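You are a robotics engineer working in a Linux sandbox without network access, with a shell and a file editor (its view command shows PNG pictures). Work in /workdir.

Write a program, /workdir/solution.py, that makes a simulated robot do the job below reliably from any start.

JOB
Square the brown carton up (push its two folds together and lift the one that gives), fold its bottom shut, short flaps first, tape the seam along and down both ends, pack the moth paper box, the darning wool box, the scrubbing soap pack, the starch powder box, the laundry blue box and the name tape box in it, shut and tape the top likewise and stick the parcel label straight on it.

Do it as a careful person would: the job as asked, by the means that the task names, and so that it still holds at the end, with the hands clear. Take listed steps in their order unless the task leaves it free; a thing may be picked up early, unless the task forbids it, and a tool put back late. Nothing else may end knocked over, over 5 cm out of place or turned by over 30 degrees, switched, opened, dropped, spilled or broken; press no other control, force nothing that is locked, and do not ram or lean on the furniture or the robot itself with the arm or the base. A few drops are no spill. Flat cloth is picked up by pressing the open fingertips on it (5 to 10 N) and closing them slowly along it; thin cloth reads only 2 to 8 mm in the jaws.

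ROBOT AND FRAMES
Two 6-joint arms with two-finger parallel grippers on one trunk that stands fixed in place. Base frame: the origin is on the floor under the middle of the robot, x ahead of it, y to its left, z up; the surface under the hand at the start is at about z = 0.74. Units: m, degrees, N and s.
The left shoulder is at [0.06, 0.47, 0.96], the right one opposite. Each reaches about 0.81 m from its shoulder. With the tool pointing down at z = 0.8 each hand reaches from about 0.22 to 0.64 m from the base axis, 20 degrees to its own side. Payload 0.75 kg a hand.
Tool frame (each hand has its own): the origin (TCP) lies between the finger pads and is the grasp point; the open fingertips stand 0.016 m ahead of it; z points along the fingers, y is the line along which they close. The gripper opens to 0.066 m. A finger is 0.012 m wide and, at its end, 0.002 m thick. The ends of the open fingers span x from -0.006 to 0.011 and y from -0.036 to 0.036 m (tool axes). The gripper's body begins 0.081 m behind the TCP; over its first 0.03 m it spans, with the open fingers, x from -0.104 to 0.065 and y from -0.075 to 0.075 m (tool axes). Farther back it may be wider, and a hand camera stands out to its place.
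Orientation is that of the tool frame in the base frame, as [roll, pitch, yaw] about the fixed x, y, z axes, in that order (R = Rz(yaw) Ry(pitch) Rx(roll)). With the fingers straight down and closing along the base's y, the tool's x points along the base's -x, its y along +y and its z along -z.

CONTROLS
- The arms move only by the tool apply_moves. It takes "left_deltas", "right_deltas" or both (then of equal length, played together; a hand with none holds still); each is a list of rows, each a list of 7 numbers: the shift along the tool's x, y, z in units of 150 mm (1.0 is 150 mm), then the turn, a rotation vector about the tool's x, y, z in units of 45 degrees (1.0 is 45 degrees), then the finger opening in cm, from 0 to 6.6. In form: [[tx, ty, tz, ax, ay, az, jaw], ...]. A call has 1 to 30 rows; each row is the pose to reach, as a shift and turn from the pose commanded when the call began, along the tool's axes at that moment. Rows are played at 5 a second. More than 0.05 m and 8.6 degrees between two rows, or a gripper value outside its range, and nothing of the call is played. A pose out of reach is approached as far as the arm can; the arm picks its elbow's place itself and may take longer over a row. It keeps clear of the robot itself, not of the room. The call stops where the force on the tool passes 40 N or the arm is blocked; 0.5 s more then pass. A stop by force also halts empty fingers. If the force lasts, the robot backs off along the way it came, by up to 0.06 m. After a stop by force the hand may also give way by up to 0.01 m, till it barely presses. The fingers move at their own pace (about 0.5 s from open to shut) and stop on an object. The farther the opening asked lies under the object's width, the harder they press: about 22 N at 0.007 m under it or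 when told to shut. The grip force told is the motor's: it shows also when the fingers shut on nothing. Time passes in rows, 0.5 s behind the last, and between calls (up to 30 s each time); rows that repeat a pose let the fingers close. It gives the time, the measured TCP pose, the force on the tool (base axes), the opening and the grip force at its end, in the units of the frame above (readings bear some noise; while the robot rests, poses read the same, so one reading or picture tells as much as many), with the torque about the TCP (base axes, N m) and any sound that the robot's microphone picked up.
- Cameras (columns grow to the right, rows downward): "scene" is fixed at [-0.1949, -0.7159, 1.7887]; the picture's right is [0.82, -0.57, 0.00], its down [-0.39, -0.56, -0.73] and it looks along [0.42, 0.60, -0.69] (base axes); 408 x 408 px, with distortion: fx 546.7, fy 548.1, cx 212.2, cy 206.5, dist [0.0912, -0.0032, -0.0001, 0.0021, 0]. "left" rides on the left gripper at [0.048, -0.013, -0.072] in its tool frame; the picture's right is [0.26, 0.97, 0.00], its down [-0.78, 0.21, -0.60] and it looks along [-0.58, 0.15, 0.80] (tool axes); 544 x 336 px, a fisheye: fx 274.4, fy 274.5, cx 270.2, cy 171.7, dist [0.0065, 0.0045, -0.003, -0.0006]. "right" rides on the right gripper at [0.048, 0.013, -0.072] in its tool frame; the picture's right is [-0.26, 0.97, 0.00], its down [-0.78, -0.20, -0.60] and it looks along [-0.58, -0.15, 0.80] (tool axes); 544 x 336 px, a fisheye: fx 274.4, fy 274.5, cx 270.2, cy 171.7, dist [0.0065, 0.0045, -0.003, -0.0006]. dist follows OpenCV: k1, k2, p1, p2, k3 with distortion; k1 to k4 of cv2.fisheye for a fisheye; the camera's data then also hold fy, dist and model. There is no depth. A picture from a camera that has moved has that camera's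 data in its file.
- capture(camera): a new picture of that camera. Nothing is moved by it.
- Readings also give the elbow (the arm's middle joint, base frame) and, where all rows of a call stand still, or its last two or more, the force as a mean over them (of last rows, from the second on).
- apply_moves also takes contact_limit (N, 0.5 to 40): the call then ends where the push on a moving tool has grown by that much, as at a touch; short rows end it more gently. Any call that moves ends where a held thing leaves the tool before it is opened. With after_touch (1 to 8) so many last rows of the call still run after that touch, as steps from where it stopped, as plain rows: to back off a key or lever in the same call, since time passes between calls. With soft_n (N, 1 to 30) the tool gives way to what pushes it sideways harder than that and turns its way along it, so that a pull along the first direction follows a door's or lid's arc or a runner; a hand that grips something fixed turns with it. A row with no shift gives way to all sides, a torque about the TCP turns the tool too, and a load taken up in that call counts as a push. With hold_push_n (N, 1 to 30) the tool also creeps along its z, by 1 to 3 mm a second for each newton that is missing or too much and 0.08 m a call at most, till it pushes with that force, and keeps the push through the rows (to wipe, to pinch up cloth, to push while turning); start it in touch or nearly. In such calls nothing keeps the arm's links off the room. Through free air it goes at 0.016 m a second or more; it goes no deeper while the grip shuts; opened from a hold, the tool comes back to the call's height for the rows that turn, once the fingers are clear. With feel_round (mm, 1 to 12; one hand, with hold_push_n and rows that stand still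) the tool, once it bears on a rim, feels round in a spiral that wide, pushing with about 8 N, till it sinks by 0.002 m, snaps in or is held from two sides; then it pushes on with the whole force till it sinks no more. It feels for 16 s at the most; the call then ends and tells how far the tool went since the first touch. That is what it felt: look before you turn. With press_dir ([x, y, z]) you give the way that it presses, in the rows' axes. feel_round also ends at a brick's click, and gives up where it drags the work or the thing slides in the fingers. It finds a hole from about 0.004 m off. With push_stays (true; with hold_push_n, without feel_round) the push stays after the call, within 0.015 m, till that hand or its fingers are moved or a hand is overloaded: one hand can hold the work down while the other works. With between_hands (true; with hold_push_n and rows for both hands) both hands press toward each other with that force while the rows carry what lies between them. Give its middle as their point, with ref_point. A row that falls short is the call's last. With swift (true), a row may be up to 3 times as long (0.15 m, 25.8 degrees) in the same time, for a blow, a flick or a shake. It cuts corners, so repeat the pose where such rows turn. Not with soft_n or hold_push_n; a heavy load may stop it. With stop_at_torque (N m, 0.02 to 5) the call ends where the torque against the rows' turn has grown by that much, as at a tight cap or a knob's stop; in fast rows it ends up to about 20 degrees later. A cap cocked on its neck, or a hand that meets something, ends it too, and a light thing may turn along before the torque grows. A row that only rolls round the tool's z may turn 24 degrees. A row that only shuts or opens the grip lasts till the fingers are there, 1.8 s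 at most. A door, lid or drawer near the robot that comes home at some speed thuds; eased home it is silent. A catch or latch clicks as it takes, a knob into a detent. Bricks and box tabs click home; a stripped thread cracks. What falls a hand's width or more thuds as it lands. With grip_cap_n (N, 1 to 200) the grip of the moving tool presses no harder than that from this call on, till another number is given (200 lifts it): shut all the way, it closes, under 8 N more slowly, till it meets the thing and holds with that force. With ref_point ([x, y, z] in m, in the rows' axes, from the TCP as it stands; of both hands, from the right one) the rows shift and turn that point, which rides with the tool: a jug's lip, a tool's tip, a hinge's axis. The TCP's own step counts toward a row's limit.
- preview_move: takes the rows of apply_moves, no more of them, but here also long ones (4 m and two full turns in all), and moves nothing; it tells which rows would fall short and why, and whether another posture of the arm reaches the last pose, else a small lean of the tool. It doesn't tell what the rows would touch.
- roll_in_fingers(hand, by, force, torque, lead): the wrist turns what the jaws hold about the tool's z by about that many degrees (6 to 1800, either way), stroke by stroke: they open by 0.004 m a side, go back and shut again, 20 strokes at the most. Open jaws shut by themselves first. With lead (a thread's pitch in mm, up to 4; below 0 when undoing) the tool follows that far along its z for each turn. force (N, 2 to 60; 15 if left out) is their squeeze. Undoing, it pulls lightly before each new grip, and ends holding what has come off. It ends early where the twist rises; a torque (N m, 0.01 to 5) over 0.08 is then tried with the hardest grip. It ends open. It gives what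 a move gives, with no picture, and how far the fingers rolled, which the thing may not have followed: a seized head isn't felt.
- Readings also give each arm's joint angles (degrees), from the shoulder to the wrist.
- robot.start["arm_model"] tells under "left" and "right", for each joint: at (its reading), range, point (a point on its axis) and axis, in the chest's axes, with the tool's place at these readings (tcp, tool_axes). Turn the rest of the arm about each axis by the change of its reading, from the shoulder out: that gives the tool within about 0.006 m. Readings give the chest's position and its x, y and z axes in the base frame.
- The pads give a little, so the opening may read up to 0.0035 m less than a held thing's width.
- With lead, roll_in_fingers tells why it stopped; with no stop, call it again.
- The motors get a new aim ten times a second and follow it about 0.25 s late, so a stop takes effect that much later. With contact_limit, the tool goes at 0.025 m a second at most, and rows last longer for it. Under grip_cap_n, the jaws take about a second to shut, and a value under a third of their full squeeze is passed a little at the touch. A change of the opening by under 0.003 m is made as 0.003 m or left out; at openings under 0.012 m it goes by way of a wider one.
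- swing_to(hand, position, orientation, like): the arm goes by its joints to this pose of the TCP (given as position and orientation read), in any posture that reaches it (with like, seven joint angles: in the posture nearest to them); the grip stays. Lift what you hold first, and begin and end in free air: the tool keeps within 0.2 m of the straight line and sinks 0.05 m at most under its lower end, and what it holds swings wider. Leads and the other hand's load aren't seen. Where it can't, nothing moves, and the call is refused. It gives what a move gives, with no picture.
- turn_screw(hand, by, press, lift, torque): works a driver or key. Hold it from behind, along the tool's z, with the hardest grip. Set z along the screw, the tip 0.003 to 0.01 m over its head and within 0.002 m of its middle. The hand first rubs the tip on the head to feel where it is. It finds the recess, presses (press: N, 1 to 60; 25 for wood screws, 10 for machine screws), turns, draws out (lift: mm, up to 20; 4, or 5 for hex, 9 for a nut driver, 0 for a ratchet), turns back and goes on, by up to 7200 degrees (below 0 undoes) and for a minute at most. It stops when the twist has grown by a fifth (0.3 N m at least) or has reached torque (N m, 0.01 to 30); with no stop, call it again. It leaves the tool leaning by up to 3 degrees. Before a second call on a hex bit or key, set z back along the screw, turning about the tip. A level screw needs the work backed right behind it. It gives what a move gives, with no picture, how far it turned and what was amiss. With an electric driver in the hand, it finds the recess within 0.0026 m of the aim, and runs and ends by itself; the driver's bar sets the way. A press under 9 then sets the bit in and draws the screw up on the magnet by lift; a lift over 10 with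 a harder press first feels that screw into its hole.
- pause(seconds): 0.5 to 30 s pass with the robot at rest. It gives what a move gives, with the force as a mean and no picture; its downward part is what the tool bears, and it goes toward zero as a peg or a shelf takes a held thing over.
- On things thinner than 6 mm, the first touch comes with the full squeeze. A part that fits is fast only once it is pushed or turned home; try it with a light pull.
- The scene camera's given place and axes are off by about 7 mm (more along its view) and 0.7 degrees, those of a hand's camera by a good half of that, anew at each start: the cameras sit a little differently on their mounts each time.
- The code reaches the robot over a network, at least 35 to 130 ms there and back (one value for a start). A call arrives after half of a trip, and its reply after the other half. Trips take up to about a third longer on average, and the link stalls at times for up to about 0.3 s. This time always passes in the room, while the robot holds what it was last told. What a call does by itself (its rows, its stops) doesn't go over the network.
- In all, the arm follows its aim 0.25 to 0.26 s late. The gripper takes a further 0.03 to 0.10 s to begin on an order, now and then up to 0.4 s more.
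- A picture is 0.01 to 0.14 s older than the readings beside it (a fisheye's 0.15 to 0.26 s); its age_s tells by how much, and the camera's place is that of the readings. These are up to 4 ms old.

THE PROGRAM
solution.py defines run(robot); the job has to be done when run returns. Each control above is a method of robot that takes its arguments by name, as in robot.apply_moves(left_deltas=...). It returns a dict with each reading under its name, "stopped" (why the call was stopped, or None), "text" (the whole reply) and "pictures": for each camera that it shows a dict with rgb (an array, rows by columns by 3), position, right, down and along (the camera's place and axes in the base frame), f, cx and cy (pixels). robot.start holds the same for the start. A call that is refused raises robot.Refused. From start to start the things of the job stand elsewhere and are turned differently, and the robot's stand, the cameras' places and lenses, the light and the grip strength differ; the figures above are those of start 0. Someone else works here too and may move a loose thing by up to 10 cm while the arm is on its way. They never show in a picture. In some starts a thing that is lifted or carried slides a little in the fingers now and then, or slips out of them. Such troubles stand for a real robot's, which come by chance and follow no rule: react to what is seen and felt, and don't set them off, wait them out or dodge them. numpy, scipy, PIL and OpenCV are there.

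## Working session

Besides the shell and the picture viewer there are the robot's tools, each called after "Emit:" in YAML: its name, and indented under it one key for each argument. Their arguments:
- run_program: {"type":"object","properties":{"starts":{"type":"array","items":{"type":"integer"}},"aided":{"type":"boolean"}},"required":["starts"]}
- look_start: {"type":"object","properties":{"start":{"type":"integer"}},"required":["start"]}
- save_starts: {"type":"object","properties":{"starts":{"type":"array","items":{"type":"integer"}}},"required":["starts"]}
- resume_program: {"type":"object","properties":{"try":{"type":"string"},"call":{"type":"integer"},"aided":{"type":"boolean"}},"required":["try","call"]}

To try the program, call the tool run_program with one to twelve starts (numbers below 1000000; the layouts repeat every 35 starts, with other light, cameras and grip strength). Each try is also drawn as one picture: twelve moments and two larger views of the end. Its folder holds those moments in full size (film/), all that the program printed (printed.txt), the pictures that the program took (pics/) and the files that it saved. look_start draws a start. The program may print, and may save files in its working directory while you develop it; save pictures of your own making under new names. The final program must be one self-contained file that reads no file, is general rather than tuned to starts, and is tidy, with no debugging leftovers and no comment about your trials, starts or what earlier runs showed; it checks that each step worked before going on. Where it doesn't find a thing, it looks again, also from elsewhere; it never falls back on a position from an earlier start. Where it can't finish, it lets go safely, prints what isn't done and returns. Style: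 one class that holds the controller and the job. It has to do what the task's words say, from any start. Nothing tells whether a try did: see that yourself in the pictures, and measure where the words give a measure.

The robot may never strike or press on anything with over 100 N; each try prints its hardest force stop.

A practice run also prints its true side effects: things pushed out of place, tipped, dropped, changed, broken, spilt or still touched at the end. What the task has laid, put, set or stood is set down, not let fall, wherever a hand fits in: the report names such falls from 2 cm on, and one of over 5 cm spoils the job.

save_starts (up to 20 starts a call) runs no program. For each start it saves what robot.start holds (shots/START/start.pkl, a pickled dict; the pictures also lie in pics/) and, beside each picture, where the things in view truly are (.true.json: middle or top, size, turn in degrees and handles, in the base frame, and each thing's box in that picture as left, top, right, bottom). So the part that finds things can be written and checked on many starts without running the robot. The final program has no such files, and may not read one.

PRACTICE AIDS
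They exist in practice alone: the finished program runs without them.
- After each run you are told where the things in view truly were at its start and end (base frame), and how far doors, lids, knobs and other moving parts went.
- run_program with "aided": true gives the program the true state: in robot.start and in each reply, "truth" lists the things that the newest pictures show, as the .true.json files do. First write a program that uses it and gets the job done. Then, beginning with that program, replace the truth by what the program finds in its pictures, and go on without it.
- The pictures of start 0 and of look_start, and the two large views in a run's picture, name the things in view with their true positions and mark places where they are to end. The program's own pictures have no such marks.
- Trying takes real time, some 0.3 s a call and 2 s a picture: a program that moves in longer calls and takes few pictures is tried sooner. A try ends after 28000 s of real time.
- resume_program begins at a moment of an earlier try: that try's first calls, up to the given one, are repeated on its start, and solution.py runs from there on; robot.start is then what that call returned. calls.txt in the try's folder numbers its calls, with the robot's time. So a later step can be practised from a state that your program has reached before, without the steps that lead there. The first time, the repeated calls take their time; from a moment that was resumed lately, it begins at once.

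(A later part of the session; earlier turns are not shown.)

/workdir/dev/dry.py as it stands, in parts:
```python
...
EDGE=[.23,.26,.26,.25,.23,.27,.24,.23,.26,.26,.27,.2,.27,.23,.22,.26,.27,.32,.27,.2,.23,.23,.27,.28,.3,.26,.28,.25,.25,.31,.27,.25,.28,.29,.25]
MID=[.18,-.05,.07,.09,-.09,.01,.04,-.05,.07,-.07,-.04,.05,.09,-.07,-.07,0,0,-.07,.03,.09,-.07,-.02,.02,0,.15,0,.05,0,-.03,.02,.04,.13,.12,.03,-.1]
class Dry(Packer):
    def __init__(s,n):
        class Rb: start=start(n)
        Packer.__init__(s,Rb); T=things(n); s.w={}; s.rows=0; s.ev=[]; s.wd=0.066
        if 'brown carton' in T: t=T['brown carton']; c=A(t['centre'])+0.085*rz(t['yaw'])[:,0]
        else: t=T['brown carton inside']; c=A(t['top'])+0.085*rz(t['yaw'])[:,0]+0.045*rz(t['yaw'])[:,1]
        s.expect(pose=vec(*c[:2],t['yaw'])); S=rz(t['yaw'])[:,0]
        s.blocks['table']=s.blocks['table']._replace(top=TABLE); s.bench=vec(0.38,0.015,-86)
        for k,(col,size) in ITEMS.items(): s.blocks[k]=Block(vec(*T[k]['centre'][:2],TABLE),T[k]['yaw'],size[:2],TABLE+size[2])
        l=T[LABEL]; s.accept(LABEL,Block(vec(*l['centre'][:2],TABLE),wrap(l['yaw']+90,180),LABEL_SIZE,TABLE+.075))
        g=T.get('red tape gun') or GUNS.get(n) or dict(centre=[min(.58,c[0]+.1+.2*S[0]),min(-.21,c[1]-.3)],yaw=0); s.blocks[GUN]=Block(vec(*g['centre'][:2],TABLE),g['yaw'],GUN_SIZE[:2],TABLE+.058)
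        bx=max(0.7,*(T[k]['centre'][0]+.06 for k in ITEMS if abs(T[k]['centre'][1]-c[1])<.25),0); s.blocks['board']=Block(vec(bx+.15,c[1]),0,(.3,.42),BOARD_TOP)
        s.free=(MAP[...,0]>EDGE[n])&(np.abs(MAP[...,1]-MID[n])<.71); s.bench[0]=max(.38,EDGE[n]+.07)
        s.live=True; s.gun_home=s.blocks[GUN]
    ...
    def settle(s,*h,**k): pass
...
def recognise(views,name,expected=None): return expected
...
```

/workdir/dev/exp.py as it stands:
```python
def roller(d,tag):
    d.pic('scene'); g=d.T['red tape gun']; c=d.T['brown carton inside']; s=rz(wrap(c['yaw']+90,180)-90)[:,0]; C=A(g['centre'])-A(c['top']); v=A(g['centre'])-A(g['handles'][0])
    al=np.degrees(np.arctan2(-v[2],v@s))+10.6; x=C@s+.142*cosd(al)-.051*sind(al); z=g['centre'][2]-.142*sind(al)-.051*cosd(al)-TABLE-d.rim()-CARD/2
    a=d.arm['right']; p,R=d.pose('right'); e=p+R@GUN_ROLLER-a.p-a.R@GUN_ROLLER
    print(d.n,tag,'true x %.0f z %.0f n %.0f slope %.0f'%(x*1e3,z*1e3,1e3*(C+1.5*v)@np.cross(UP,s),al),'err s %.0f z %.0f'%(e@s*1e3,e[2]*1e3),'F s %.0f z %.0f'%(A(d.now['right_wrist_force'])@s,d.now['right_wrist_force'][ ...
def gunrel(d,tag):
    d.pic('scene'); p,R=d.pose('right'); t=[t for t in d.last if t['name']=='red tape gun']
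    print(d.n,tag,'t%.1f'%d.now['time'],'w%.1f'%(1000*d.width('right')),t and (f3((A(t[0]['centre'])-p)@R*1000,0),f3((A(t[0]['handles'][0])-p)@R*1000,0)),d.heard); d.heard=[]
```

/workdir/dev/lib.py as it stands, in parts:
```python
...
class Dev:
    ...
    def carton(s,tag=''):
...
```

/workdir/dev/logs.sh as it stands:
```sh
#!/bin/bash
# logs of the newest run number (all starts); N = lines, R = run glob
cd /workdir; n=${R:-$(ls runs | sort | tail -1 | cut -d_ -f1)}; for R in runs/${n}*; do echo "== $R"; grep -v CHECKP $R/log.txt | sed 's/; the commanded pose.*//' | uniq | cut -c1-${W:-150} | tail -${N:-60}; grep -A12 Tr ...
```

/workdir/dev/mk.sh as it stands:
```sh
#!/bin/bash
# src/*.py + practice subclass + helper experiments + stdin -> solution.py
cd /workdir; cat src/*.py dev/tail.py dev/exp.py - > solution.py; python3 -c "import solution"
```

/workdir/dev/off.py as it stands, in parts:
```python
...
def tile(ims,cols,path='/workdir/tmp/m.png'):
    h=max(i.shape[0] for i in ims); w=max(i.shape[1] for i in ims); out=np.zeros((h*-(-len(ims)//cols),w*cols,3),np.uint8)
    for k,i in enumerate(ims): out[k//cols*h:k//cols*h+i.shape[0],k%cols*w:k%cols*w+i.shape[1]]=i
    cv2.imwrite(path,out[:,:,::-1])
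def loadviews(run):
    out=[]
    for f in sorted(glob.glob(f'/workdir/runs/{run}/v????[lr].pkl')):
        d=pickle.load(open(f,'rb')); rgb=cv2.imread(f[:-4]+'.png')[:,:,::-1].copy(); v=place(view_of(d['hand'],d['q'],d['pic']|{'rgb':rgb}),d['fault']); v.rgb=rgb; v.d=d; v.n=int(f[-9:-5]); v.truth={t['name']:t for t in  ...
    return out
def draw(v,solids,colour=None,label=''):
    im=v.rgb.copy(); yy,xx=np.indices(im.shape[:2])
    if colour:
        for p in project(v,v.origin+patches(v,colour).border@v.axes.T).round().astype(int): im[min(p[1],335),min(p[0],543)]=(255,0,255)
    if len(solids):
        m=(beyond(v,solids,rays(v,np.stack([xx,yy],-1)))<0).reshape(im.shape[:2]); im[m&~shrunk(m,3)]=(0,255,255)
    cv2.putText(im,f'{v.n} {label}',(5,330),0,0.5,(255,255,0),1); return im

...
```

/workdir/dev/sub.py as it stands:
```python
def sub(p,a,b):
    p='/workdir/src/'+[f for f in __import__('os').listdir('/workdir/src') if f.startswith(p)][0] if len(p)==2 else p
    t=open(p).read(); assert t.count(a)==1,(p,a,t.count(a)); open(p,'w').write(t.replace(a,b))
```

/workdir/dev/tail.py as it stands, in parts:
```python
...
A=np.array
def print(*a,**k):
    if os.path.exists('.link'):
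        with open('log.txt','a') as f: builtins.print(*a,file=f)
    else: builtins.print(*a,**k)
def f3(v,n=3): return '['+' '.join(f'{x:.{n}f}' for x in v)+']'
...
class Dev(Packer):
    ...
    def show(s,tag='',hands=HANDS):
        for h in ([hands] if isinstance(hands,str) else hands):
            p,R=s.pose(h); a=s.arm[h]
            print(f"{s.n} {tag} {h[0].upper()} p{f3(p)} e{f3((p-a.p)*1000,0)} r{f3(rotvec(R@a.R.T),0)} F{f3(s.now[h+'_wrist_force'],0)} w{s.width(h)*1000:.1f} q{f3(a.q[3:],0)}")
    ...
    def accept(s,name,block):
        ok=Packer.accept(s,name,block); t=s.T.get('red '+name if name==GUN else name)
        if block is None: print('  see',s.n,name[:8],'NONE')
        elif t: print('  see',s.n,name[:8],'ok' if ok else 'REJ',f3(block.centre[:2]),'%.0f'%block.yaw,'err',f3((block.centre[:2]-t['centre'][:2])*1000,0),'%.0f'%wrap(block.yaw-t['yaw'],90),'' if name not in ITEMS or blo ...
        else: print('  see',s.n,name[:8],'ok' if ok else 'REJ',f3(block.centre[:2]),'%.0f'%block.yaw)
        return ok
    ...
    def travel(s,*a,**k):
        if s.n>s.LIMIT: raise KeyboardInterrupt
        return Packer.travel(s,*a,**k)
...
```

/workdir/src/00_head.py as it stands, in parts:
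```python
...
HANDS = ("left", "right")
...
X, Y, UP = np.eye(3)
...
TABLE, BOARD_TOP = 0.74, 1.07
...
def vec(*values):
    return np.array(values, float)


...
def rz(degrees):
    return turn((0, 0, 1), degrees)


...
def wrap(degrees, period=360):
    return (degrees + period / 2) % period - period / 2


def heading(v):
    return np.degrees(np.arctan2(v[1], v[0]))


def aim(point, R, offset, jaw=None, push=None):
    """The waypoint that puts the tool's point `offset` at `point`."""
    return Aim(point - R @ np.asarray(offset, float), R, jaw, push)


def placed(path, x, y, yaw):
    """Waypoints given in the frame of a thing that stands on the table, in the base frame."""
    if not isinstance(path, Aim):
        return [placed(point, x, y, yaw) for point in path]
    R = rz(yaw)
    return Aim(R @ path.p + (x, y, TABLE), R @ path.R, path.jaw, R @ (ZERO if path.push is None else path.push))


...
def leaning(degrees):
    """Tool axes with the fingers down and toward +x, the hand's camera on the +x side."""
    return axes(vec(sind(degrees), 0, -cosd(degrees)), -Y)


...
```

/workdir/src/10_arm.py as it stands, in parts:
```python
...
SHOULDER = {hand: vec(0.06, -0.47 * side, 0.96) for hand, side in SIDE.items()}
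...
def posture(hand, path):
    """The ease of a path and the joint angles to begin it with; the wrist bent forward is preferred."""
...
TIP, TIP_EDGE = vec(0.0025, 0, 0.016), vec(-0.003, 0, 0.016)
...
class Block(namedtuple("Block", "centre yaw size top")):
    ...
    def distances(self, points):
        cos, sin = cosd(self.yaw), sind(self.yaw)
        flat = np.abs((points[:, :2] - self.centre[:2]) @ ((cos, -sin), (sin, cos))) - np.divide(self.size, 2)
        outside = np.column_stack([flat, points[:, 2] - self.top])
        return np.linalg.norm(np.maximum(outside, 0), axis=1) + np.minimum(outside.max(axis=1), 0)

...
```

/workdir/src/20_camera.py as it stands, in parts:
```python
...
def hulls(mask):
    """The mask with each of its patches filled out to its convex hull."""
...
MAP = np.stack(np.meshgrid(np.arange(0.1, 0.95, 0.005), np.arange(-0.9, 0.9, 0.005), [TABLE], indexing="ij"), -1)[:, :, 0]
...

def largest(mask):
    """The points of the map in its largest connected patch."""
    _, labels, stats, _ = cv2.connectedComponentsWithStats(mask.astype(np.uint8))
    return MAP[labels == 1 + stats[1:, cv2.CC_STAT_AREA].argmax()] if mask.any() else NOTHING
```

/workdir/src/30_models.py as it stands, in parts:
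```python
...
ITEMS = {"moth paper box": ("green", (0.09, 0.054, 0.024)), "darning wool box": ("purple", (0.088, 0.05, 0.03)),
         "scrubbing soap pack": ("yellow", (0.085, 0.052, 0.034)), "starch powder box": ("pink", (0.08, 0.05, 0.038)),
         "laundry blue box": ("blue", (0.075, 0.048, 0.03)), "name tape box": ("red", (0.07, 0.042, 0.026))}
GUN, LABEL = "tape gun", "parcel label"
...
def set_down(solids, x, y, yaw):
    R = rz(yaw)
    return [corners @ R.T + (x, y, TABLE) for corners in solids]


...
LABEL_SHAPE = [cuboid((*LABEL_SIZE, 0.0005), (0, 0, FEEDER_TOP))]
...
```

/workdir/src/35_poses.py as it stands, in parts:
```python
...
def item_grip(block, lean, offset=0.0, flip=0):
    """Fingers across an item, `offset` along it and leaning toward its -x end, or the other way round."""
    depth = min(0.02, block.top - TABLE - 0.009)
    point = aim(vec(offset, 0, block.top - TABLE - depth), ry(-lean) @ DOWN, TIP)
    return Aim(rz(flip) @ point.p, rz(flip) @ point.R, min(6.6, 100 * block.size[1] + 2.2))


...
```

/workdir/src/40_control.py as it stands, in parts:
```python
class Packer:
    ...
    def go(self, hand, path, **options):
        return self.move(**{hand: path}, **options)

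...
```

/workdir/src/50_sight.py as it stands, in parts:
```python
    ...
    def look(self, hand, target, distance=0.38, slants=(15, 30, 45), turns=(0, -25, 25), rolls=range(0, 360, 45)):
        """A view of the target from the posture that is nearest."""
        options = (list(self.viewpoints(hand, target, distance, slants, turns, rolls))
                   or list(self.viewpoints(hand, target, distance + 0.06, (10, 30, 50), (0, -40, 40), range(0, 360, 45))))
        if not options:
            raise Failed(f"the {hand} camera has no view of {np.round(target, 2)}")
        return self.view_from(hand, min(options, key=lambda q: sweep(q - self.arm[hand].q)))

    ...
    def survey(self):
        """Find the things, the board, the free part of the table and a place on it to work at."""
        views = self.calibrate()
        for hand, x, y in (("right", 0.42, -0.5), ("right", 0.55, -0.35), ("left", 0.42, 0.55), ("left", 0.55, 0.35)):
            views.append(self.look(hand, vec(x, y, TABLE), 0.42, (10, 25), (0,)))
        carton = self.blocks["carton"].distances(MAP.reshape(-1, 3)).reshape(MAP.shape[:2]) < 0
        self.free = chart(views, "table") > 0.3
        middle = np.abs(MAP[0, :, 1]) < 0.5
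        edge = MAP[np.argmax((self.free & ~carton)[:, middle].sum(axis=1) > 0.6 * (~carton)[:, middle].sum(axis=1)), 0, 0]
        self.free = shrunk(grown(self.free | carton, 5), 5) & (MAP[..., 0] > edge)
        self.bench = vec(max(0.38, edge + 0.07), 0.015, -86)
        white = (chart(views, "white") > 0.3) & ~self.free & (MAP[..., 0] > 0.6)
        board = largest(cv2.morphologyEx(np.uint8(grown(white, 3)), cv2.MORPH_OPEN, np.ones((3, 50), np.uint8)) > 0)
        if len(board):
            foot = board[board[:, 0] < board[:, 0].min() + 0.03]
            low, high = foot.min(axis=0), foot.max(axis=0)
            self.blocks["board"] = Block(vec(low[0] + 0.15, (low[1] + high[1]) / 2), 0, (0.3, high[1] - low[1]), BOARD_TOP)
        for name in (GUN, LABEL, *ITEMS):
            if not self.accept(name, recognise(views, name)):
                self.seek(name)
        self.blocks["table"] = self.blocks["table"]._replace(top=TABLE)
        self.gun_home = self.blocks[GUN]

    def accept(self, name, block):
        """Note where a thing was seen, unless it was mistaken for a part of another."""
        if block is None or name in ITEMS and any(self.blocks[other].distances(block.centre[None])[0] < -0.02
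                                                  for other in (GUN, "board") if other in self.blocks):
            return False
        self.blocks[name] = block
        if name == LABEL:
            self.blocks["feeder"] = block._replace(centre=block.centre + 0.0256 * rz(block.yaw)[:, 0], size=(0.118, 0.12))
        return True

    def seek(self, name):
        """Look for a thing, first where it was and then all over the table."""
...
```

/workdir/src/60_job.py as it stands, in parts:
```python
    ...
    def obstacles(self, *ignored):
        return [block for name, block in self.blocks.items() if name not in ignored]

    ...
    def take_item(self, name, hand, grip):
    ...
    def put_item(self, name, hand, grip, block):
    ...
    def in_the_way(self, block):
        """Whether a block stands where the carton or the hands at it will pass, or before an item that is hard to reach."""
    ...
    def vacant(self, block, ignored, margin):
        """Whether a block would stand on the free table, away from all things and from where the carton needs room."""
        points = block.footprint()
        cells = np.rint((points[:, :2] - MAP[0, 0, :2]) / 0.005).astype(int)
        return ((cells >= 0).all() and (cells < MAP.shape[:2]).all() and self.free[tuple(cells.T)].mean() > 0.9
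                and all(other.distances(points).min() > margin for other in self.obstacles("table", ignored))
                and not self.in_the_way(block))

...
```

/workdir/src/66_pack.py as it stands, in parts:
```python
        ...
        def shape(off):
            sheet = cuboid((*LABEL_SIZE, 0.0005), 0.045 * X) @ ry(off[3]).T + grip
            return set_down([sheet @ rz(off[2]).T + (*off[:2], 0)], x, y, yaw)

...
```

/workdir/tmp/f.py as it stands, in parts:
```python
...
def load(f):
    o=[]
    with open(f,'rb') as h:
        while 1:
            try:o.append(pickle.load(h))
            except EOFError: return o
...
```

View /workdir/tmp/m.png

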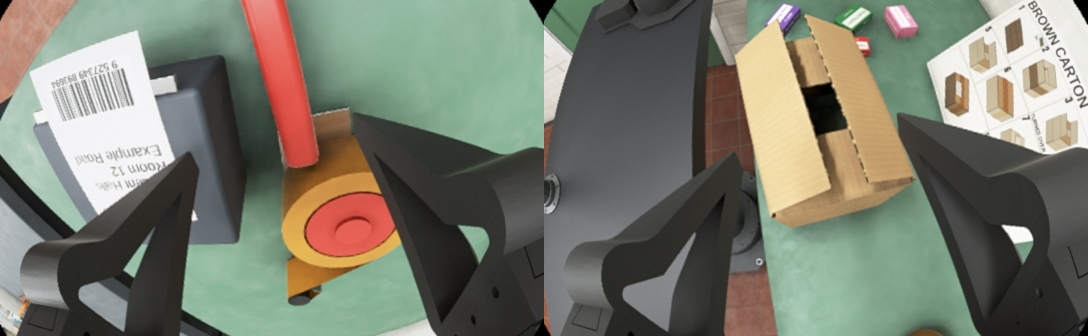

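```bash
cd /workdir; cat > tmp/a.py <<'E'
import sys; sys.argv=['x']; __name__='m'
exec(open('/workdir/dev/dry.py').read())
for n in range(35):
    d=Dry(n); o=[]
    for k in ITEMS:
        b=d.blocks[k]; D={h:np.linalg.norm((b.centre-SHOULDER[h])[:2]) for h in HANDS}; h=min(D,key=D.get)
        if D[h]>.66:
            gap=min((b.gap(x),m) for m,x in d.blocks.items() if m not in(k,'table'))
            o.append(f"{k[:4]}({b.centre[0]:.2f},{b.centre[1]:.2f}) {h[0]}{D[h]*1000:.0f} a{wrap(b.yaw-heading(b.centre-SHOULDER[h]),180):.0f} {gap[1][:4]}{gap[0]*1000:.0f}")
    g=d.blocks[GUN]; H=set_down([A([(u,-.0175,.03) for u in(-.08,-.055,-.03)])],*g.pose)[0]
    print(n,'C(%.2f,%.2f,%.0f)'%tuple(d.carton.pose),'hf%.0f'%(1000*d.blocks['feeder'].distances(H).min()),*o,sep=' | ')
E
python3 tmp/a.py
```

```text
0 | C(0.39,0.21,-58) | hf118
1 | C(0.45,0.00,-90) | hf60
2 | C(0.41,0.07,-92) | hf102 | moth(0.74,0.52) l681 a-8 name131
3 | C(0.45,0.10,-90) | hf92
4 | C(0.32,-0.06,-87) | hf127 | moth(0.68,0.24) l662 a-67 boar53
5 | C(0.42,-0.01,-79) | hf82
6 | C(0.40,0.05,-87) | hf128
7 | C(0.36,-0.02,-83) | hf133 | name(0.56,0.03) l664 a2 cart36
8 | C(0.42,0.07,-87) | hf108 | moth(0.67,0.17) l682 a90 boar16
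9 | C(0.40,-0.05,-90) | hf74
10 | C(0.44,-0.00,-88) | hf94
11 | C(0.39,0.01,-84) | hf175
12 | C(0.46,0.06,-99) | hf100
13 | C(0.37,-0.08,-80) | hf86
14 | C(0.37,-0.07,-83) | hf117
15 | C(0.46,0.01,-93) | hf199 | moth(0.75,0.42) l692 a76 star58
16 | C(0.39,-0.01,-75) | hf148
17 | C(0.50,-0.05,-90) | hf83
18 | C(0.49,-0.03,-90) | hf108 | moth(0.69,0.23) l669 a-30 boar8
19 | C(0.40,0.07,-54) | hf106
20 | C(0.42,-0.04,-90) | hf58
21 | C(0.40,-0.03,-94) | hf65
22 | C(0.40,0.03,-84) | hf120
23 | C(0.42,-0.01,-92) | hf87
24 | C(0.40,0.10,-90) | hf84
25 | C(0.45,0.00,-90) | hf90
26 | C(0.45,0.05,-90) | hf86
27 | C(0.45,0.05,-65) | hf188
28 | C(0.43,0.05,-67) | hf127
29 | C(0.46,0.03,-74) | hf163 | moth(0.68,0.23) l667 a69 boar10
30 | C(0.45,0.00,-90) | hf87 | star(0.64,0.14) l669 a81 cart9
31 | C(0.40,0.10,-90) | hf79
32 | C(0.43,0.18,-72) | hf100 | name(0.65,0.12) l688 a-44 boar30
33 | C(0.45,0.06,-94) | hf77 | darn(0.67,0.21) l662 a-57 boar28
34 | C(0.45,-0.10,-90) | hf84 | name(0.64,-0.07) r705 a-85 cart13
```

```bash
cd /workdir; grep "see.*tape gun\|see.*parcel\|^---" runs/082_start16/log.txt | head -12; python3 -c "
import json; g=json.load(open('dev/guns.json')); print(g.get('16'))"; time python3 dev/dry.py "make_room,expect(pose=d.bench.copy();attitude=UPRIGHT;wall=90),pack_all" 1 2>&1 | tail -3 | cut -c1-300; cat dev/plan.py; cat tmp/t.py | head -20
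```

```text
--- survey call 0 t=0
  see 47 tape gun ok [0.564 -0.297] 1 err [-1 8] 1 
  see 47 parcel l NONE
  see 49 parcel l ok [0.340 -0.799] 79 err [-33 -316] 14 
--- make_room call 51 t=153
  see 54 tape gun ok [0.565 -0.298] 1 err [0 7] 1 
--- square call 86 t=214
--- invert call 135 t=321
--- fold_flaps call 147 t=359
--- tape call 204 t=540
--- tape_half call 204 t=540
  see 211 tape gun ok [0.483 -0.390] -15 err [1 4] 1 
{'centre': [0.582, -0.304], 'yaw': -6}
                     ~~~~^^^^^^^^^^^^^^^^^^^^^^^^^^^^^^^^^^^^^^^^^^^^^^^^^^^^^^
  File "<string>", line 1, in <module>
AttributeError: 'Dry' object has no attribute 'pack_all'
exec(open('/workdir/dev/dry.py').read().split("if __name__")[0])
COL=dict(green=(0,170,0),purple=(150,0,200),yellow=(220,200,0),pink=(255,120,180),blue=(0,60,255),red=(255,0,0))
def plan(d,title='',marks=()):
    k=260; im=np.full((int(.85*k),int(1.6*k),3),255,np.uint8); px=lambda p:(int((.8-p[1])*k),int((.9-p[0])*k))
    def poly(b,c,t=1): cv2.polylines(im,[A([px(b.centre+rz(b.yaw)@vec(sx*b.size[0]/2,sy*b.size[1]/2,0)) for sx,sy in((1,1),(1,-1),(-1,-1),(-1,1))])],True,c,t)
    for n,b in d.blocks.items():
        if n not in('table','stand'): poly(b._replace(centre=vec(*b.centre[:2],0)),COL[ITEMS[n][0]] if n in ITEMS else (0,0,0),2 if n in marks else 1)
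    poly(Block(vec(*d.bench[:2],0),-88,(.24,.17),0),(170,170,170))
    for h in HANDS: cv2.circle(im,px(SHOULDER[h]),int(.597*k),(200,200,255),1)
    cv2.putText(im,title,(4,14),0,.5,(0,0,0),1); return im
if __name__=='__main__':
    ims=[]
    for n in map(int,sys.argv[1:]):
        d=Dry(n); d.travel(ASIDE,ASIDE)
        try: d.make_room()
        except Failed as e: print(n,e)
        ims.append(plan(d,str(n),[k for k in ITEMS if not d.ready(k)]))
    tile(ims,3)
__name__='x'
exec(open('/workdir/dev/dry.py').read())
import sys
for att in (INVERTED,UPRIGHT):
  for x,y,yaw in [(.38,.015,-85),(.40,0,-94),(.40,0,-77),(.365,.03,-77),(.365,.03,-93),(.365,0,-77),(.365,0,-93),(.40,.03,-77)]:
    d=Dry(5); d.travel(ASIDE,ASIDE); d.w={}
    for k in ITEMS: d.blocks.pop(k)
    f=np.zeros((2,4)); f[0]=90*(att==UPRIGHT)
    d.expect(pose=vec(x,y,yaw),attitude=att,wall=90,flaps=f); d.bench=vec(x,y,yaw)
    try:
        for st in sys.argv[1].split(','): eval('d.'+st+'()')
    except Failed as e: d.ev.append('FAILED '+str(e))
    print(att,x,y,yaw,*d.ev,*[f'{k}={v}' for k,v in d.w.items()])
real	0m1.803s
user	0m1.935s
sys	0m0.066s
```

```bash
cd /workdir; cat > tmp/a.py <<'E'
exec(open('/workdir/dev/off.py').read())
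V=[v for v in loadviews('082_start16') if v.n<=51 and v.hand=='right'][-4:]
ims=[draw(v,set_down(LABEL_SHAPE,.34,-.799,79)+set_down(LABEL_SHAPE,.373,-.483,-24),'white') for v in V]
tile(ims,2)
E
python3 tmp/a.py; cat dev/items.py
```

```text
"""recognise every near item in every saved view; list the misses"""
exec(open('/workdir/dev/off.py').read())
miss=[];n=0;E=[]
for run in sys.argv[1:]:
    for v in loadviews(run):
        if not v.d['fault'].any(): continue
        for name in ITEMS:
            t=v.truth.get(name)
            if not t or t['centre'][2]>.7595 or t.get('tilt',0)>3 or (abs(t['centre'][1])<.15 and t['centre'][0]<.5): continue
            col,opts=forms(name); sol=set_down(opts[0][0],*t['centre'][:2],t['yaw']); px=project(v,sol[0])
            if np.linalg.norm(A(t['centre'])-v.origin)>.5 or shows(v,col,sol[0])[1].mean()<.7: continue
            n+=1; b=recognise([v],name,Block(vec(*t['centre'][:2],TABLE)+(.008,-.008,0),t['yaw']+4,opts[0][1][:2],0))
            e=None if b is None else (b.centre[:2]-t['centre'][:2]-(.003,-.003))*1000
            if e is None or np.linalg.norm(e)>9 or abs(wrap(b.yaw-t['yaw'],180))>5: miss.append(draw(v,sol,col,f'{run[:3]} {name[:5]} {agreement([v],col,sol):.2f} '+('' if e is None else f3(e,0))))
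            else: E.append(e)
print(n,'cases',len(miss),'misses, rms',np.std(E,axis=0).round(1))
if miss: tile([cv2.resize(m,None,fx=.7,fy=.7,interpolation=cv2.INTER_AREA) for m in miss[:12]],3)
```

View /workdir/tmp/m.png

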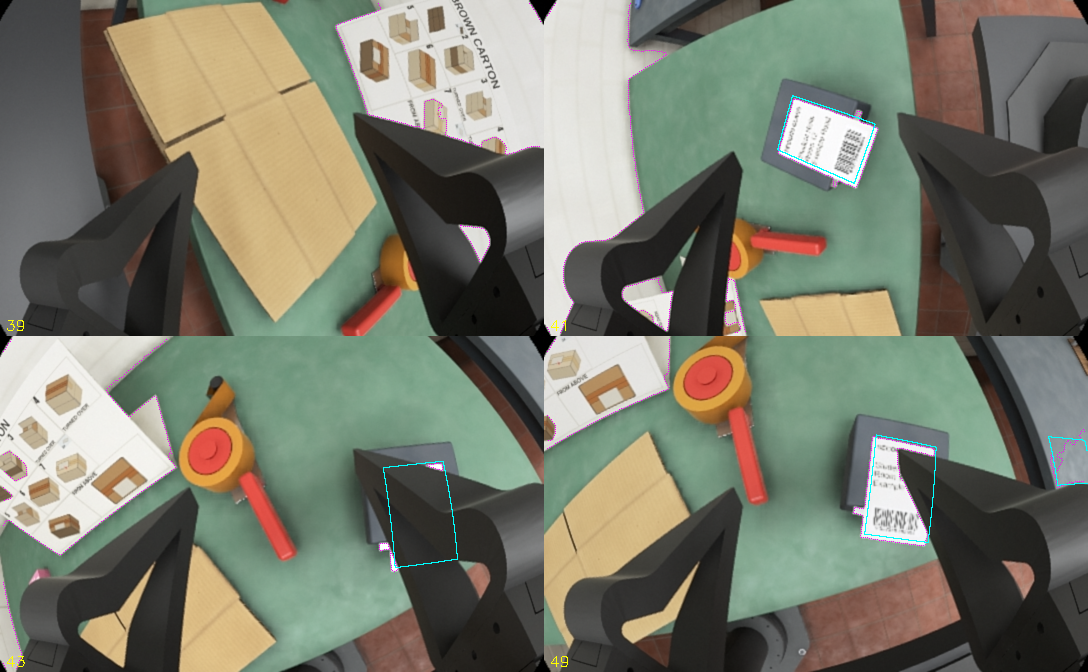

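```bash
cd /workdir; cat > tmp/e.py <<'E'
exec(open('/workdir/dev/sub.py').read())
sub('50','''            if not self.accept(name, recognise(views, name)):
                self.seek(name)
''','''            if not any(self.accept(name, recognise(group, name)) for group in (views, *([view] for view in views[::-1]))):
                self.seek(name)
''')
sub('50','''        """Note where a thing was seen, unless it was mistaken for a part of another."""
        if block is None or name in ITEMS and any(self.blocks[other].distances(block.centre[None])[0] < -0.02
                                                  for other in (GUN, "board") if other in self.blocks):
            return False
''','''        """Note where a thing was seen, unless that is off the table or it was mistaken for a part of another."""
        if block is None or not on_map(hulls(self.free), block.centre[None])[0] or name != GUN and any(
                self.blocks[other].distances(block.centre[None])[0] < -0.02 for other in (GUN, "board", "carton") if other in self.blocks):
            return False
''')
sub('20','''def largest(mask):''','''def on_map(mask, points):
    """What a mask over the map holds at these points."""
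    cells = np.rint((points[:, :2] - MAP[0, 0, :2]) / 0.005).astype(int)
    inside = ((cells >= 0) & (cells < mask.shape)).all(axis=1)
    return inside & mask[tuple(cells.T * inside)]


def largest(mask):''')
sub('60','''        cells = np.rint((points[:, :2] - MAP[0, 0, :2]) / 0.005).astype(int)
        return ((cells >= 0).all() and (cells < MAP.shape[:2]).all() and self.free[tuple(cells.T)].mean() > 0.9
                and all(other.distances(points).min() > margin for other in self.obstacles("table", ignored))
                and not self.in_the_way(block))''','''        return (on_map(self.free, points).mean() > 0.9 and not self.in_the_way(block)
                and all(other.distances(points).min() > margin for other in self.obstacles("table", ignored)))''')
E
python3 tmp/e.py; python3 dev/plan.py 1 6 8 14 15 25 29 30 32 33 34 24
```

```text
Traceback (most recent call last):
  File "/workdir/dev/plan.py", line 14, in <module>
    d=Dry(n); d.travel(ASIDE,ASIDE)
  File "<string>", line 15, in __init__
  File "<string>", line 1066, in accept
  File "<string>", line 300, in hulls
AttributeError: 'NoneType' object has no attribute 'shape'
```

View /workdir/tmp/m.png

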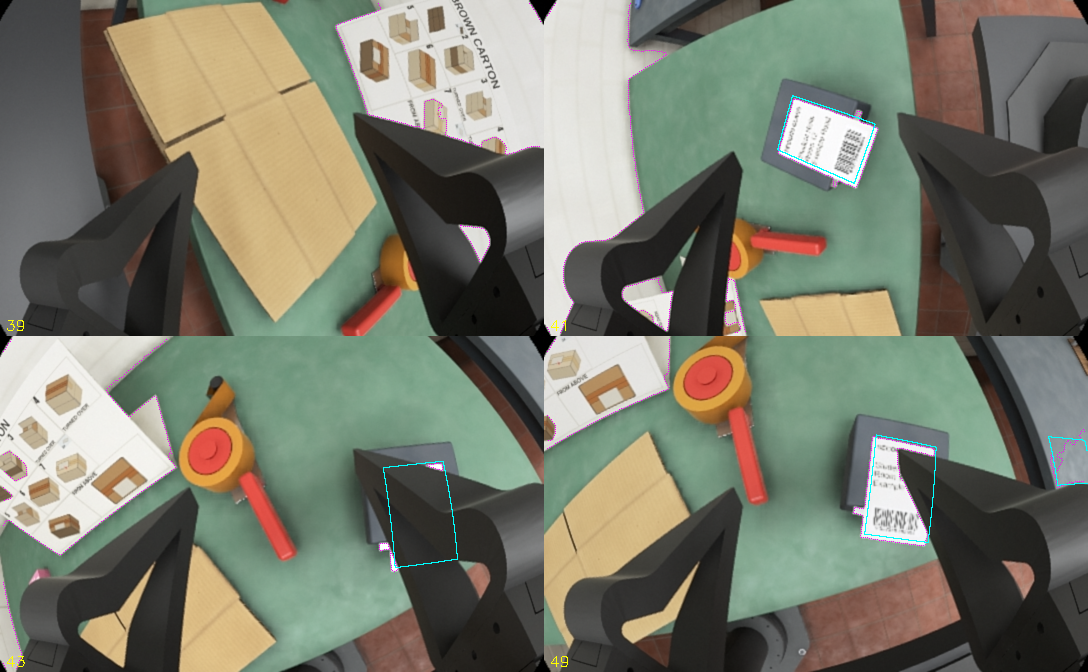

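```bash
cd /workdir; python3 - <<'E'
s=open('dev/dry.py').read()
s=s.replace("        l=T[LABEL];","        s.free=(MAP[...,0]>EDGE[n])&(np.abs(MAP[...,1]-MID[n])<.71); l=T[LABEL];")
open('dev/dry.py','w').write(s)
E
time python3 dev/plan.py 1 6 8 14 15 25 29 30 32 33 34 24
```

```text
24 there is no room for the tape gun
real	0m29.491s
user	0m29.631s
sys	0m0.096s
```

View /workdir/tmp/m.png

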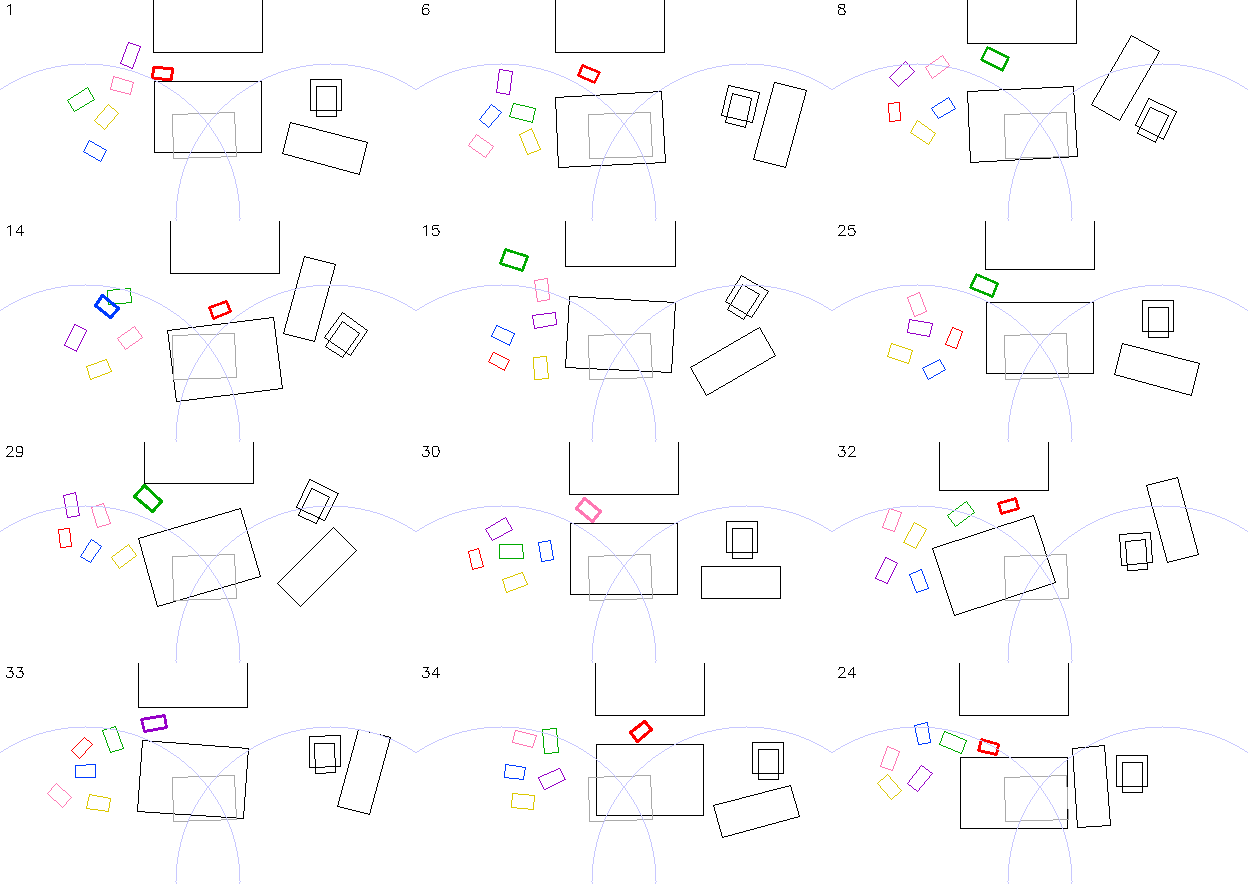

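```bash
cd /workdir; dev/mk.sh <<'E'
def trial(robot):
    d=Dev(robot,'082_start22/c255'); d.n=255
    for name,lean,roll,F in (('moth paper box',45,0,4),('laundry blue box',45,180,4),('laundry blue box',58,0,4),('moth paper box',25,0,4)):
        d.look('left',d.blocks[name].centre,.3); d.seek(name); b=d.blocks[name]; t0=d.T[name]
        out=heading(b.centre-SHOULDER['left']); sg=1 if lean<50 and lean>30 else -1
        def at(pull,turned,up=0.0,force=0.0):
            return placed(aim(vec(0,0,b.top-TABLE+up),leaning(lean)@rz(180-roll),TIP,3.5,-force*UP),*(b.centre-pull*rz(out)[:,0])[:2],out+turned)
        path=[at(0,-20,.06),at(0,-20,.012),at(0,-20,.002),at(0,-20,.002,F),at(sg*.04,20,.002,F),at(sg*.04,20,.06)]
        d.travel(left=path); d.go('left',path[1]); d.settle('left'); d.go('left',path[2:4],step=.005); d.show('press','left'); d.go('left',path[4],step=.004,swivel=3); d.show('drag','left'); d.go('left',path[5])
        d.seek(name); t=d.T[name]
        print(name[:5],lean,roll,'moved',f3((A(t['centre'])-t0['centre'])@rz(out)*1000,0),'turned %.0f'%wrap(t['yaw']-t0['yaw'],180),'tilt',t.get('tilt'))
E
```

```text
(no output)
```

Emit:
resume_program:
  try: "082_start22"
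  call: 255
  aided: true

```text
start 22: the program ran to its end; ended at 671 s after 19 calls; force stops 0; side effects: none; picture: runs/089_start22/film.png
truly, at the start (base frame, m): brown carton middle [0.393, 0.11, 0.742], turned -84.0 degrees; moth paper box middle [0.629, 0.399, 0.752], turned -114.0 degrees; brown carton inside top [0.349, 0.106, 0.828], turned -84.0 degrees; darning wool box middle [0.343, 0.349, 0.755], turned 153.0 degrees; scrubbing soap pack middle [0.455, 0.317, 0.757], turned 58.0 degrees; starch powder box middle [0.459, 0.475, 0.759], turned -84.0 degrees; laundry blue box middle [0.596, 0.5, 0.755], turned -176.0 degrees; name tape box middle [0.641, 0.158, 0.753], turned -128.0 degrees; parcel label middle [0.501, -0.456, 0.815], turned -89.0 degrees; brown carton back bottom flap middle [0.318, -0.068, 0.752], turned to 0.0 degrees (shut 90.0, open 0.0); brown carton front bottom flap middle [0.3, 0.101, 0.742], turned to 0.0 degrees (shut 90.0, open 0.0); brown carton left bottom flap middle [0.3, 0.136, 0.749], turned to 0.0 degrees (shut 90.0, open 0.0); brown carton back wall middle [0.411, -0.059, 0.752], turned to 178.0 degrees (shut 90.0, open 0.0); brown carton left wall middle [0.39, 0.145, 0.749], turned to 2.0 degrees (shut 90.0, open 0.0); brown carton back top flap middle [0.504, -0.049, 0.752], turned to 0.0 degrees (shut 90.0, open 0.0); brown carton front top flap middle [0.487, 0.12, 0.742], turned to 0.0 degrees (shut 90.0, open 0.0)
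truly, at the end (base frame, m): brown carton middle [0.292, 0.013, 0.876], turned -83.0 degrees; moth paper box middle [0.608, 0.401, 0.752], turned -106.0 degrees; brown carton inside top [0.378, 0.023, 0.921], turned -83.0 degrees; darning wool box middle [0.329, 0.421, 0.755], turned -160.0 degrees; scrubbing soap pack middle [0.455, 0.317, 0.757], turned 58.0 degrees; starch powder box middle [0.459, 0.475, 0.759], turned -84.0 degrees; laundry blue box middle [0.596, 0.5, 0.755], turned -176.0 degrees; name tape box middle [0.359, 0.542, 0.753], turned 164.0 degrees; parcel label middle [0.501, -0.456, 0.815], turned -89.0 degrees; brown carton right bottom flap middle [0.389, -0.059, 0.922], turned to 92.0 degrees (shut 90.0, open 0.0); brown carton right wall middle [0.393, -0.102, 0.876], turned to 87.7 degrees (shut 90.0, open 0.0); brown carton front bottom flap middle [0.326, 0.017, 0.953], turned to 53.3 degrees (shut 90.0, open 0.0); brown carton back bottom flap middle [0.431, 0.022, 0.953], turned to 53.3 degrees (shut 90.0, open 0.0); brown carton back wall middle [0.465, 0.026, 0.876], turned to 92.3 degrees (shut 90.0, open 0.0); brown carton right top flap middle [0.392, -0.102, 0.787], turned to -0.1 degrees (shut 90.0, open 0.0); brown carton left bottom flap middle [0.368, 0.097, 0.923], turned to 90.9 degrees (shut 90.0, open 0.0)
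truly, parts that move: brown carton back bottom flap turns from 90 (shut) to 0 (open) degrees: 0 at the start, 0 to 53.3 on the way, 53.3 at the end; brown carton front bottom flap turns from 90 (shut) to 0 (open) degrees: 0 at the start, 0 to 53.3 on the way, 53.3 at the end; brown carton left bottom flap turns from 90 (shut) to 0 (open) degrees: 0 at the start, 0 to 90.9 on the way, 90.9 at the end; brown carton back wall turns from 90 (shut) to 0 (open) degrees: 178 at the start, 92.3 to 178 on the way, 92.3 at the end; brown carton left wall turns from 90 (shut) to 0 (open) degrees: 2 at the start, 2 to 87.7 on the way, 87.7 at the end; brown carton back top flap turns from 90 (shut) to 0 (open) degrees: 0 at the start, 0 to 0 on the way, 0 at the end; brown carton front top flap turns from 90 (shut) to 0 (open) degrees: 0 at the start, 0 to 0 on the way, 0 at the end; brown carton right bottom flap turns from 90 (shut) to 0 (open) degrees: 92 at the start, 92 to 92 on the way, 92 at the end
```

```bash
cd /workdir; N=30 dev/logs.sh
```

```text
== runs/089_start22
  see 259 moth pap ok [0.631 0.396] 65 err [2 -3] -1 
265 press L p[0.624 0.398 0.782] e[2 -2 3] r[-0 -0 -0] F[-5 1 10] w35.8 q[-87 -19 67]
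266 drag L p[0.582 0.396 0.782] e[1 -3 3] r[-0 -0 -1] F[1 0 3] w36.2 q[71 -20 -50]
  see 270 moth pap ok [0.608 0.397] 74 err [0 -4] 0 
moth  45 0 moved [-21 -1 0] turned 8 tilt 0
  see 274 laundry  ok [0.596 0.496] 4 err [0 -4] -0 
CRASH Traceback (most recent call last):
  File "solution.py", line 1986, in run
    try: trial(robot)
  File "solution.py", line 2004, in trial
    d.travel(left=path); d.go('left',path[1]); d.settle('left'); d.go('left',path[2:4],step=.005); d.show('press','left'); d.go('left',path[4],step=.0
  File "solution.py", line 1972, in travel
    return Packer.travel(s,*a,**k)
  File "solution.py", line 915, in travel
    raise Failed(f"the {hand} hand does not reach")
<run_path>.Failed: the left hand does not reach
```

```bash
cd /workdir; dev/mk.sh <<'E'
def trial(robot):
    d=Dev(robot,'082_start22/c255'); d.n=255; name='laundry blue box'
    d.seek(name); b=d.blocks[name]; grip=item_grip(b,35,0,0 if abs(b.yaw)<90 else 180); d.take_item(name,'left',grip); d.put_item(name,'left',grip,b._replace(centre=vec(.73,.52,TABLE)))
    for lean,roll,F,jaw,pull,t1 in ((45,0,6,3.5,.01,25),(45,0,6,3.5,-.01,-25),(45,180,6,3.5,.01,25),(35,0,6,3.5,-.01,-25),(52,0,6,3.5,.03,0),(40,0,6,0,.03,0)):
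        d.look('left',d.blocks[name].centre,.3); d.seek(name); b=d.blocks[name]; t0=d.T[name]
        out=heading(b.centre-SHOULDER['left'])
        def at(pull,turned,up=0.0,force=0.0):
            return placed(aim(vec(0,0,b.top-TABLE+up),leaning(lean)@rz(180-roll),TIP,jaw,-force*UP),*(b.centre-pull*rz(out)[:,0])[:2],out+turned)
        path=[at(0,-t1,.06),at(0,-t1,.012),at(0,-t1,.002),at(0,-t1,.002,F),at(pull,t1,.002,F),at(pull,t1,.06)]
        print('ease',posture('left',path))
        if posture('left',path)[0]<0: continue
        d.travel(left=path); d.go('left',path[1]); d.settle('left'); d.go('left',path[2:4],step=.005); d.show('press','left'); d.go('left',path[4],step=.004,swivel=3); d.show('drag','left'); d.go('left',path[5])
        d.seek(name); t=d.T[name]
        print(name[:5],lean,roll,pull,2*t1,'moved',f3((A(t['centre'])-t0['centre'])@rz(out)*1000,0),'turned %.0f'%wrap(t['yaw']-t0['yaw'],180),'tilt',t.get('tilt'))
E
```

```text
(no output)
```

Emit:
resume_program:
  try: "082_start22"
  call: 255
  aided: true

```text
start 22: the program ran to its end; ended at 751 s after 76 calls; force stops 0; side effects: none; picture: runs/090_start22/film.png
truly, at the start (base frame, m): brown carton middle [0.393, 0.11, 0.742], turned -84.0 degrees; moth paper box middle [0.629, 0.399, 0.752], turned -114.0 degrees; brown carton inside top [0.349, 0.106, 0.828], turned -84.0 degrees; darning wool box middle [0.343, 0.349, 0.755], turned 153.0 degrees; scrubbing soap pack middle [0.455, 0.317, 0.757], turned 58.0 degrees; starch powder box middle [0.459, 0.475, 0.759], turned -84.0 degrees; laundry blue box middle [0.596, 0.5, 0.755], turned -176.0 degrees; name tape box middle [0.641, 0.158, 0.753], turned -128.0 degrees; parcel label middle [0.501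, -0.456, 0.815], turned -89.0 degrees; brown carton back bottom flap middle [0.318, -0.068, 0.752], turned to 0.0 degrees (shut 90.0, open 0.0); brown carton front bottom flap middle [0.3, 0.101, 0.742], turned to 0.0 degrees (shut 90.0, open 0.0); brown carton left bottom flap middle [0.3, 0.136, 0.749], turned to 0.0 degrees (shut 90.0, open 0.0); brown carton back wall middle [0.411, -0.059, 0.752], turned to 178.0 degrees (shut 90.0, open 0.0); brown carton left wall middle [0.39, 0.145, 0.749], turned to 2.0 degrees (shut 90.0, open 0.0); brown carton back top flap middle [0.504, -0.049, 0.752], turned to 0.0 degrees (shut 90.0, open 0.0); brown carton front top flap middle [0.487, 0.12, 0.742], turned to 0.0 degrees (shut 90.0, open 0.0)
truly, at the end (base frame, m): brown carton middle [0.292, 0.013, 0.876], turned -83.0 degrees; moth paper box middle [0.629, 0.399, 0.752], turned -114.0 degrees; brown carton inside top [0.378, 0.023, 0.921], turned -83.0 degrees; darning wool box middle [0.329, 0.421, 0.755], turned -160.0 degrees; scrubbing soap pack middle [0.455, 0.317, 0.757], turned 58.0 degrees; starch powder box middle [0.459, 0.475, 0.759], turned -84.0 degrees; laundry blue box middle [0.686, 0.521, 0.755], turned -178.0 degrees; name tape box middle [0.359, 0.542, 0.753], turned 164.0 degrees; parcel label middle [0.501, -0.456, 0.815], turned -89.0 degrees; brown carton left bottom flap middle [0.368, 0.097, 0.923], turned to 90.9 degrees (shut 90.0, open 0.0); label feeder middle [0.527, -0.455, 0.777], turned -89.0 degrees; brown carton back wall middle [0.465, 0.026, 0.876], turned to 92.3 degrees (shut 90.0, open 0.0); brown carton back bottom flap middle [0.431, 0.022, 0.953], turned to 53.3 degrees (shut 90.0, open 0.0); red tape gun middle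 [0.517, -0.629, 0.769], turned 0.0 degrees; brown carton right wall middle [0.393, -0.102, 0.876], turned to 87.7 degrees (shut 90.0, open 0.0); brown carton back top flap middle [0.465, 0.026, 0.783], turned to 0.3 degrees (shut 90.0, open 0.0)
truly, parts that move: brown carton back bottom flap turns from 90 (shut) to 0 (open) degrees: 0 at the start, 0 to 53.3 on the way, 53.3 at the end; brown carton front bottom flap turns from 90 (shut) to 0 (open) degrees: 0 at the start, 0 to 53.3 on the way, 53.3 at the end; brown carton left bottom flap turns from 90 (shut) to 0 (open) degrees: 0 at the start, 0 to 90.9 on the way, 90.9 at the end; brown carton back wall turns from 90 (shut) to 0 (open) degrees: 178 at the start, 92.3 to 178 on the way, 92.3 at the end; brown carton left wall turns from 90 (shut) to 0 (open) degrees: 2 at the start, 2 to 87.7 on the way, 87.7 at the end; brown carton back top flap turns from 90 (shut) to 0 (open) degrees: 0 at the start, 0 to 0.3 on the way, 0.3 at the end; brown carton front top flap turns from 90 (shut) to 0 (open) degrees: 0 at the start, 0 to 0 on the way, 0 at the end; brown carton right bottom flap turns from 90 (shut) to 0 (open) degrees: 92 at the start, 92 to 92 on the way, 92 at the end
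```

```bash
cd /workdir; N=50 dev/logs.sh | grep -v "  see"
```

```text
== runs/090_start22
ease (np.float64(0.5197509210809891), array([-11.10293966,  49.74624791,  64.5712297 ,  43.17525474,
        32.96598337, -61.86005816]))
283 press L p[0.725 0.522 0.788] e[2 -3 3] r[0 -0 -0] F[-5 -2 8] w36.0 q[51 29 -70]
284 drag L p[0.716 0.516 0.788] e[3 1 3] r[0 -0 -1] F[-1 1 7] w35.8 q[-54 28 74]
laund 45 0 0.01 50 moved [-17 -2 0] turned 6 tilt 0
ease (np.float64(0.38320024698012284), array([  2.8705466 ,  46.1415322 ,  71.69286918, -47.34153846,
        30.63718917,  66.88103522]))
294 press L p[0.708 0.513 0.788] e[2 1 3] r[-0 -0 -0] F[-5 0 9] w36.2 q[-56 27 77]
295 drag L p[0.717 0.520 0.788] e[2 -2 3] r[-0 0 -0] F[-6 -3 10] w35.7 q[53 28 -73]
laund 45 0 -0.01 -50 moved [-1 1 0] turned -2 tilt 0
ease (np.float64(-6.655326383434522), array([ -11.45469085,   45.82999782,   73.07561168, -131.18372424,
        -30.06177604,  -68.70793068]))
ease (1.0, array([  1.14485229,  49.19311554,  60.73395009, -25.75279811,
        41.89788771,  45.41050129]))
311 press L p[0.708 0.516 0.788] e[-0 1 2] r[-0 -0 0] F[-7 -1 12] w36.6 q[-29 36 50]
312 drag L p[0.720 0.519 0.789] e[2 -3 2] r[-0 -0 -0] F[-3 -1 5] w36.4 q[28 38 -48]
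laund 35 0 -0.01 -50 moved [2 2 0] turned -3 tilt 0
ease (np.float64(-0.5277846302062903), array([-4.40594932e+00,  4.23758198e+01,  8.35933458e+01, -1.13686838e-13,
        2.03083446e+00,  1.13686838e-13]))
ease (np.float64(0.536927812145952), array([-4.40783593, 44.50609798, 72.19431793, -0.        , 23.29958409,
       -0.        ]))
327 press L p[0.710 0.520 0.788] e[3 0 2] r[0 -1 0] F[-3 0 7] w0.4 q[0 17 0]
328 drag L p[0.679 0.517 0.789] e[1 -1 3] r[0 -0 -0] F[4 1 3] w0.4 q[0 11 0]
laund 40 0 0.03 0 moved [-29 -2 0] turned -1 tilt 0
```

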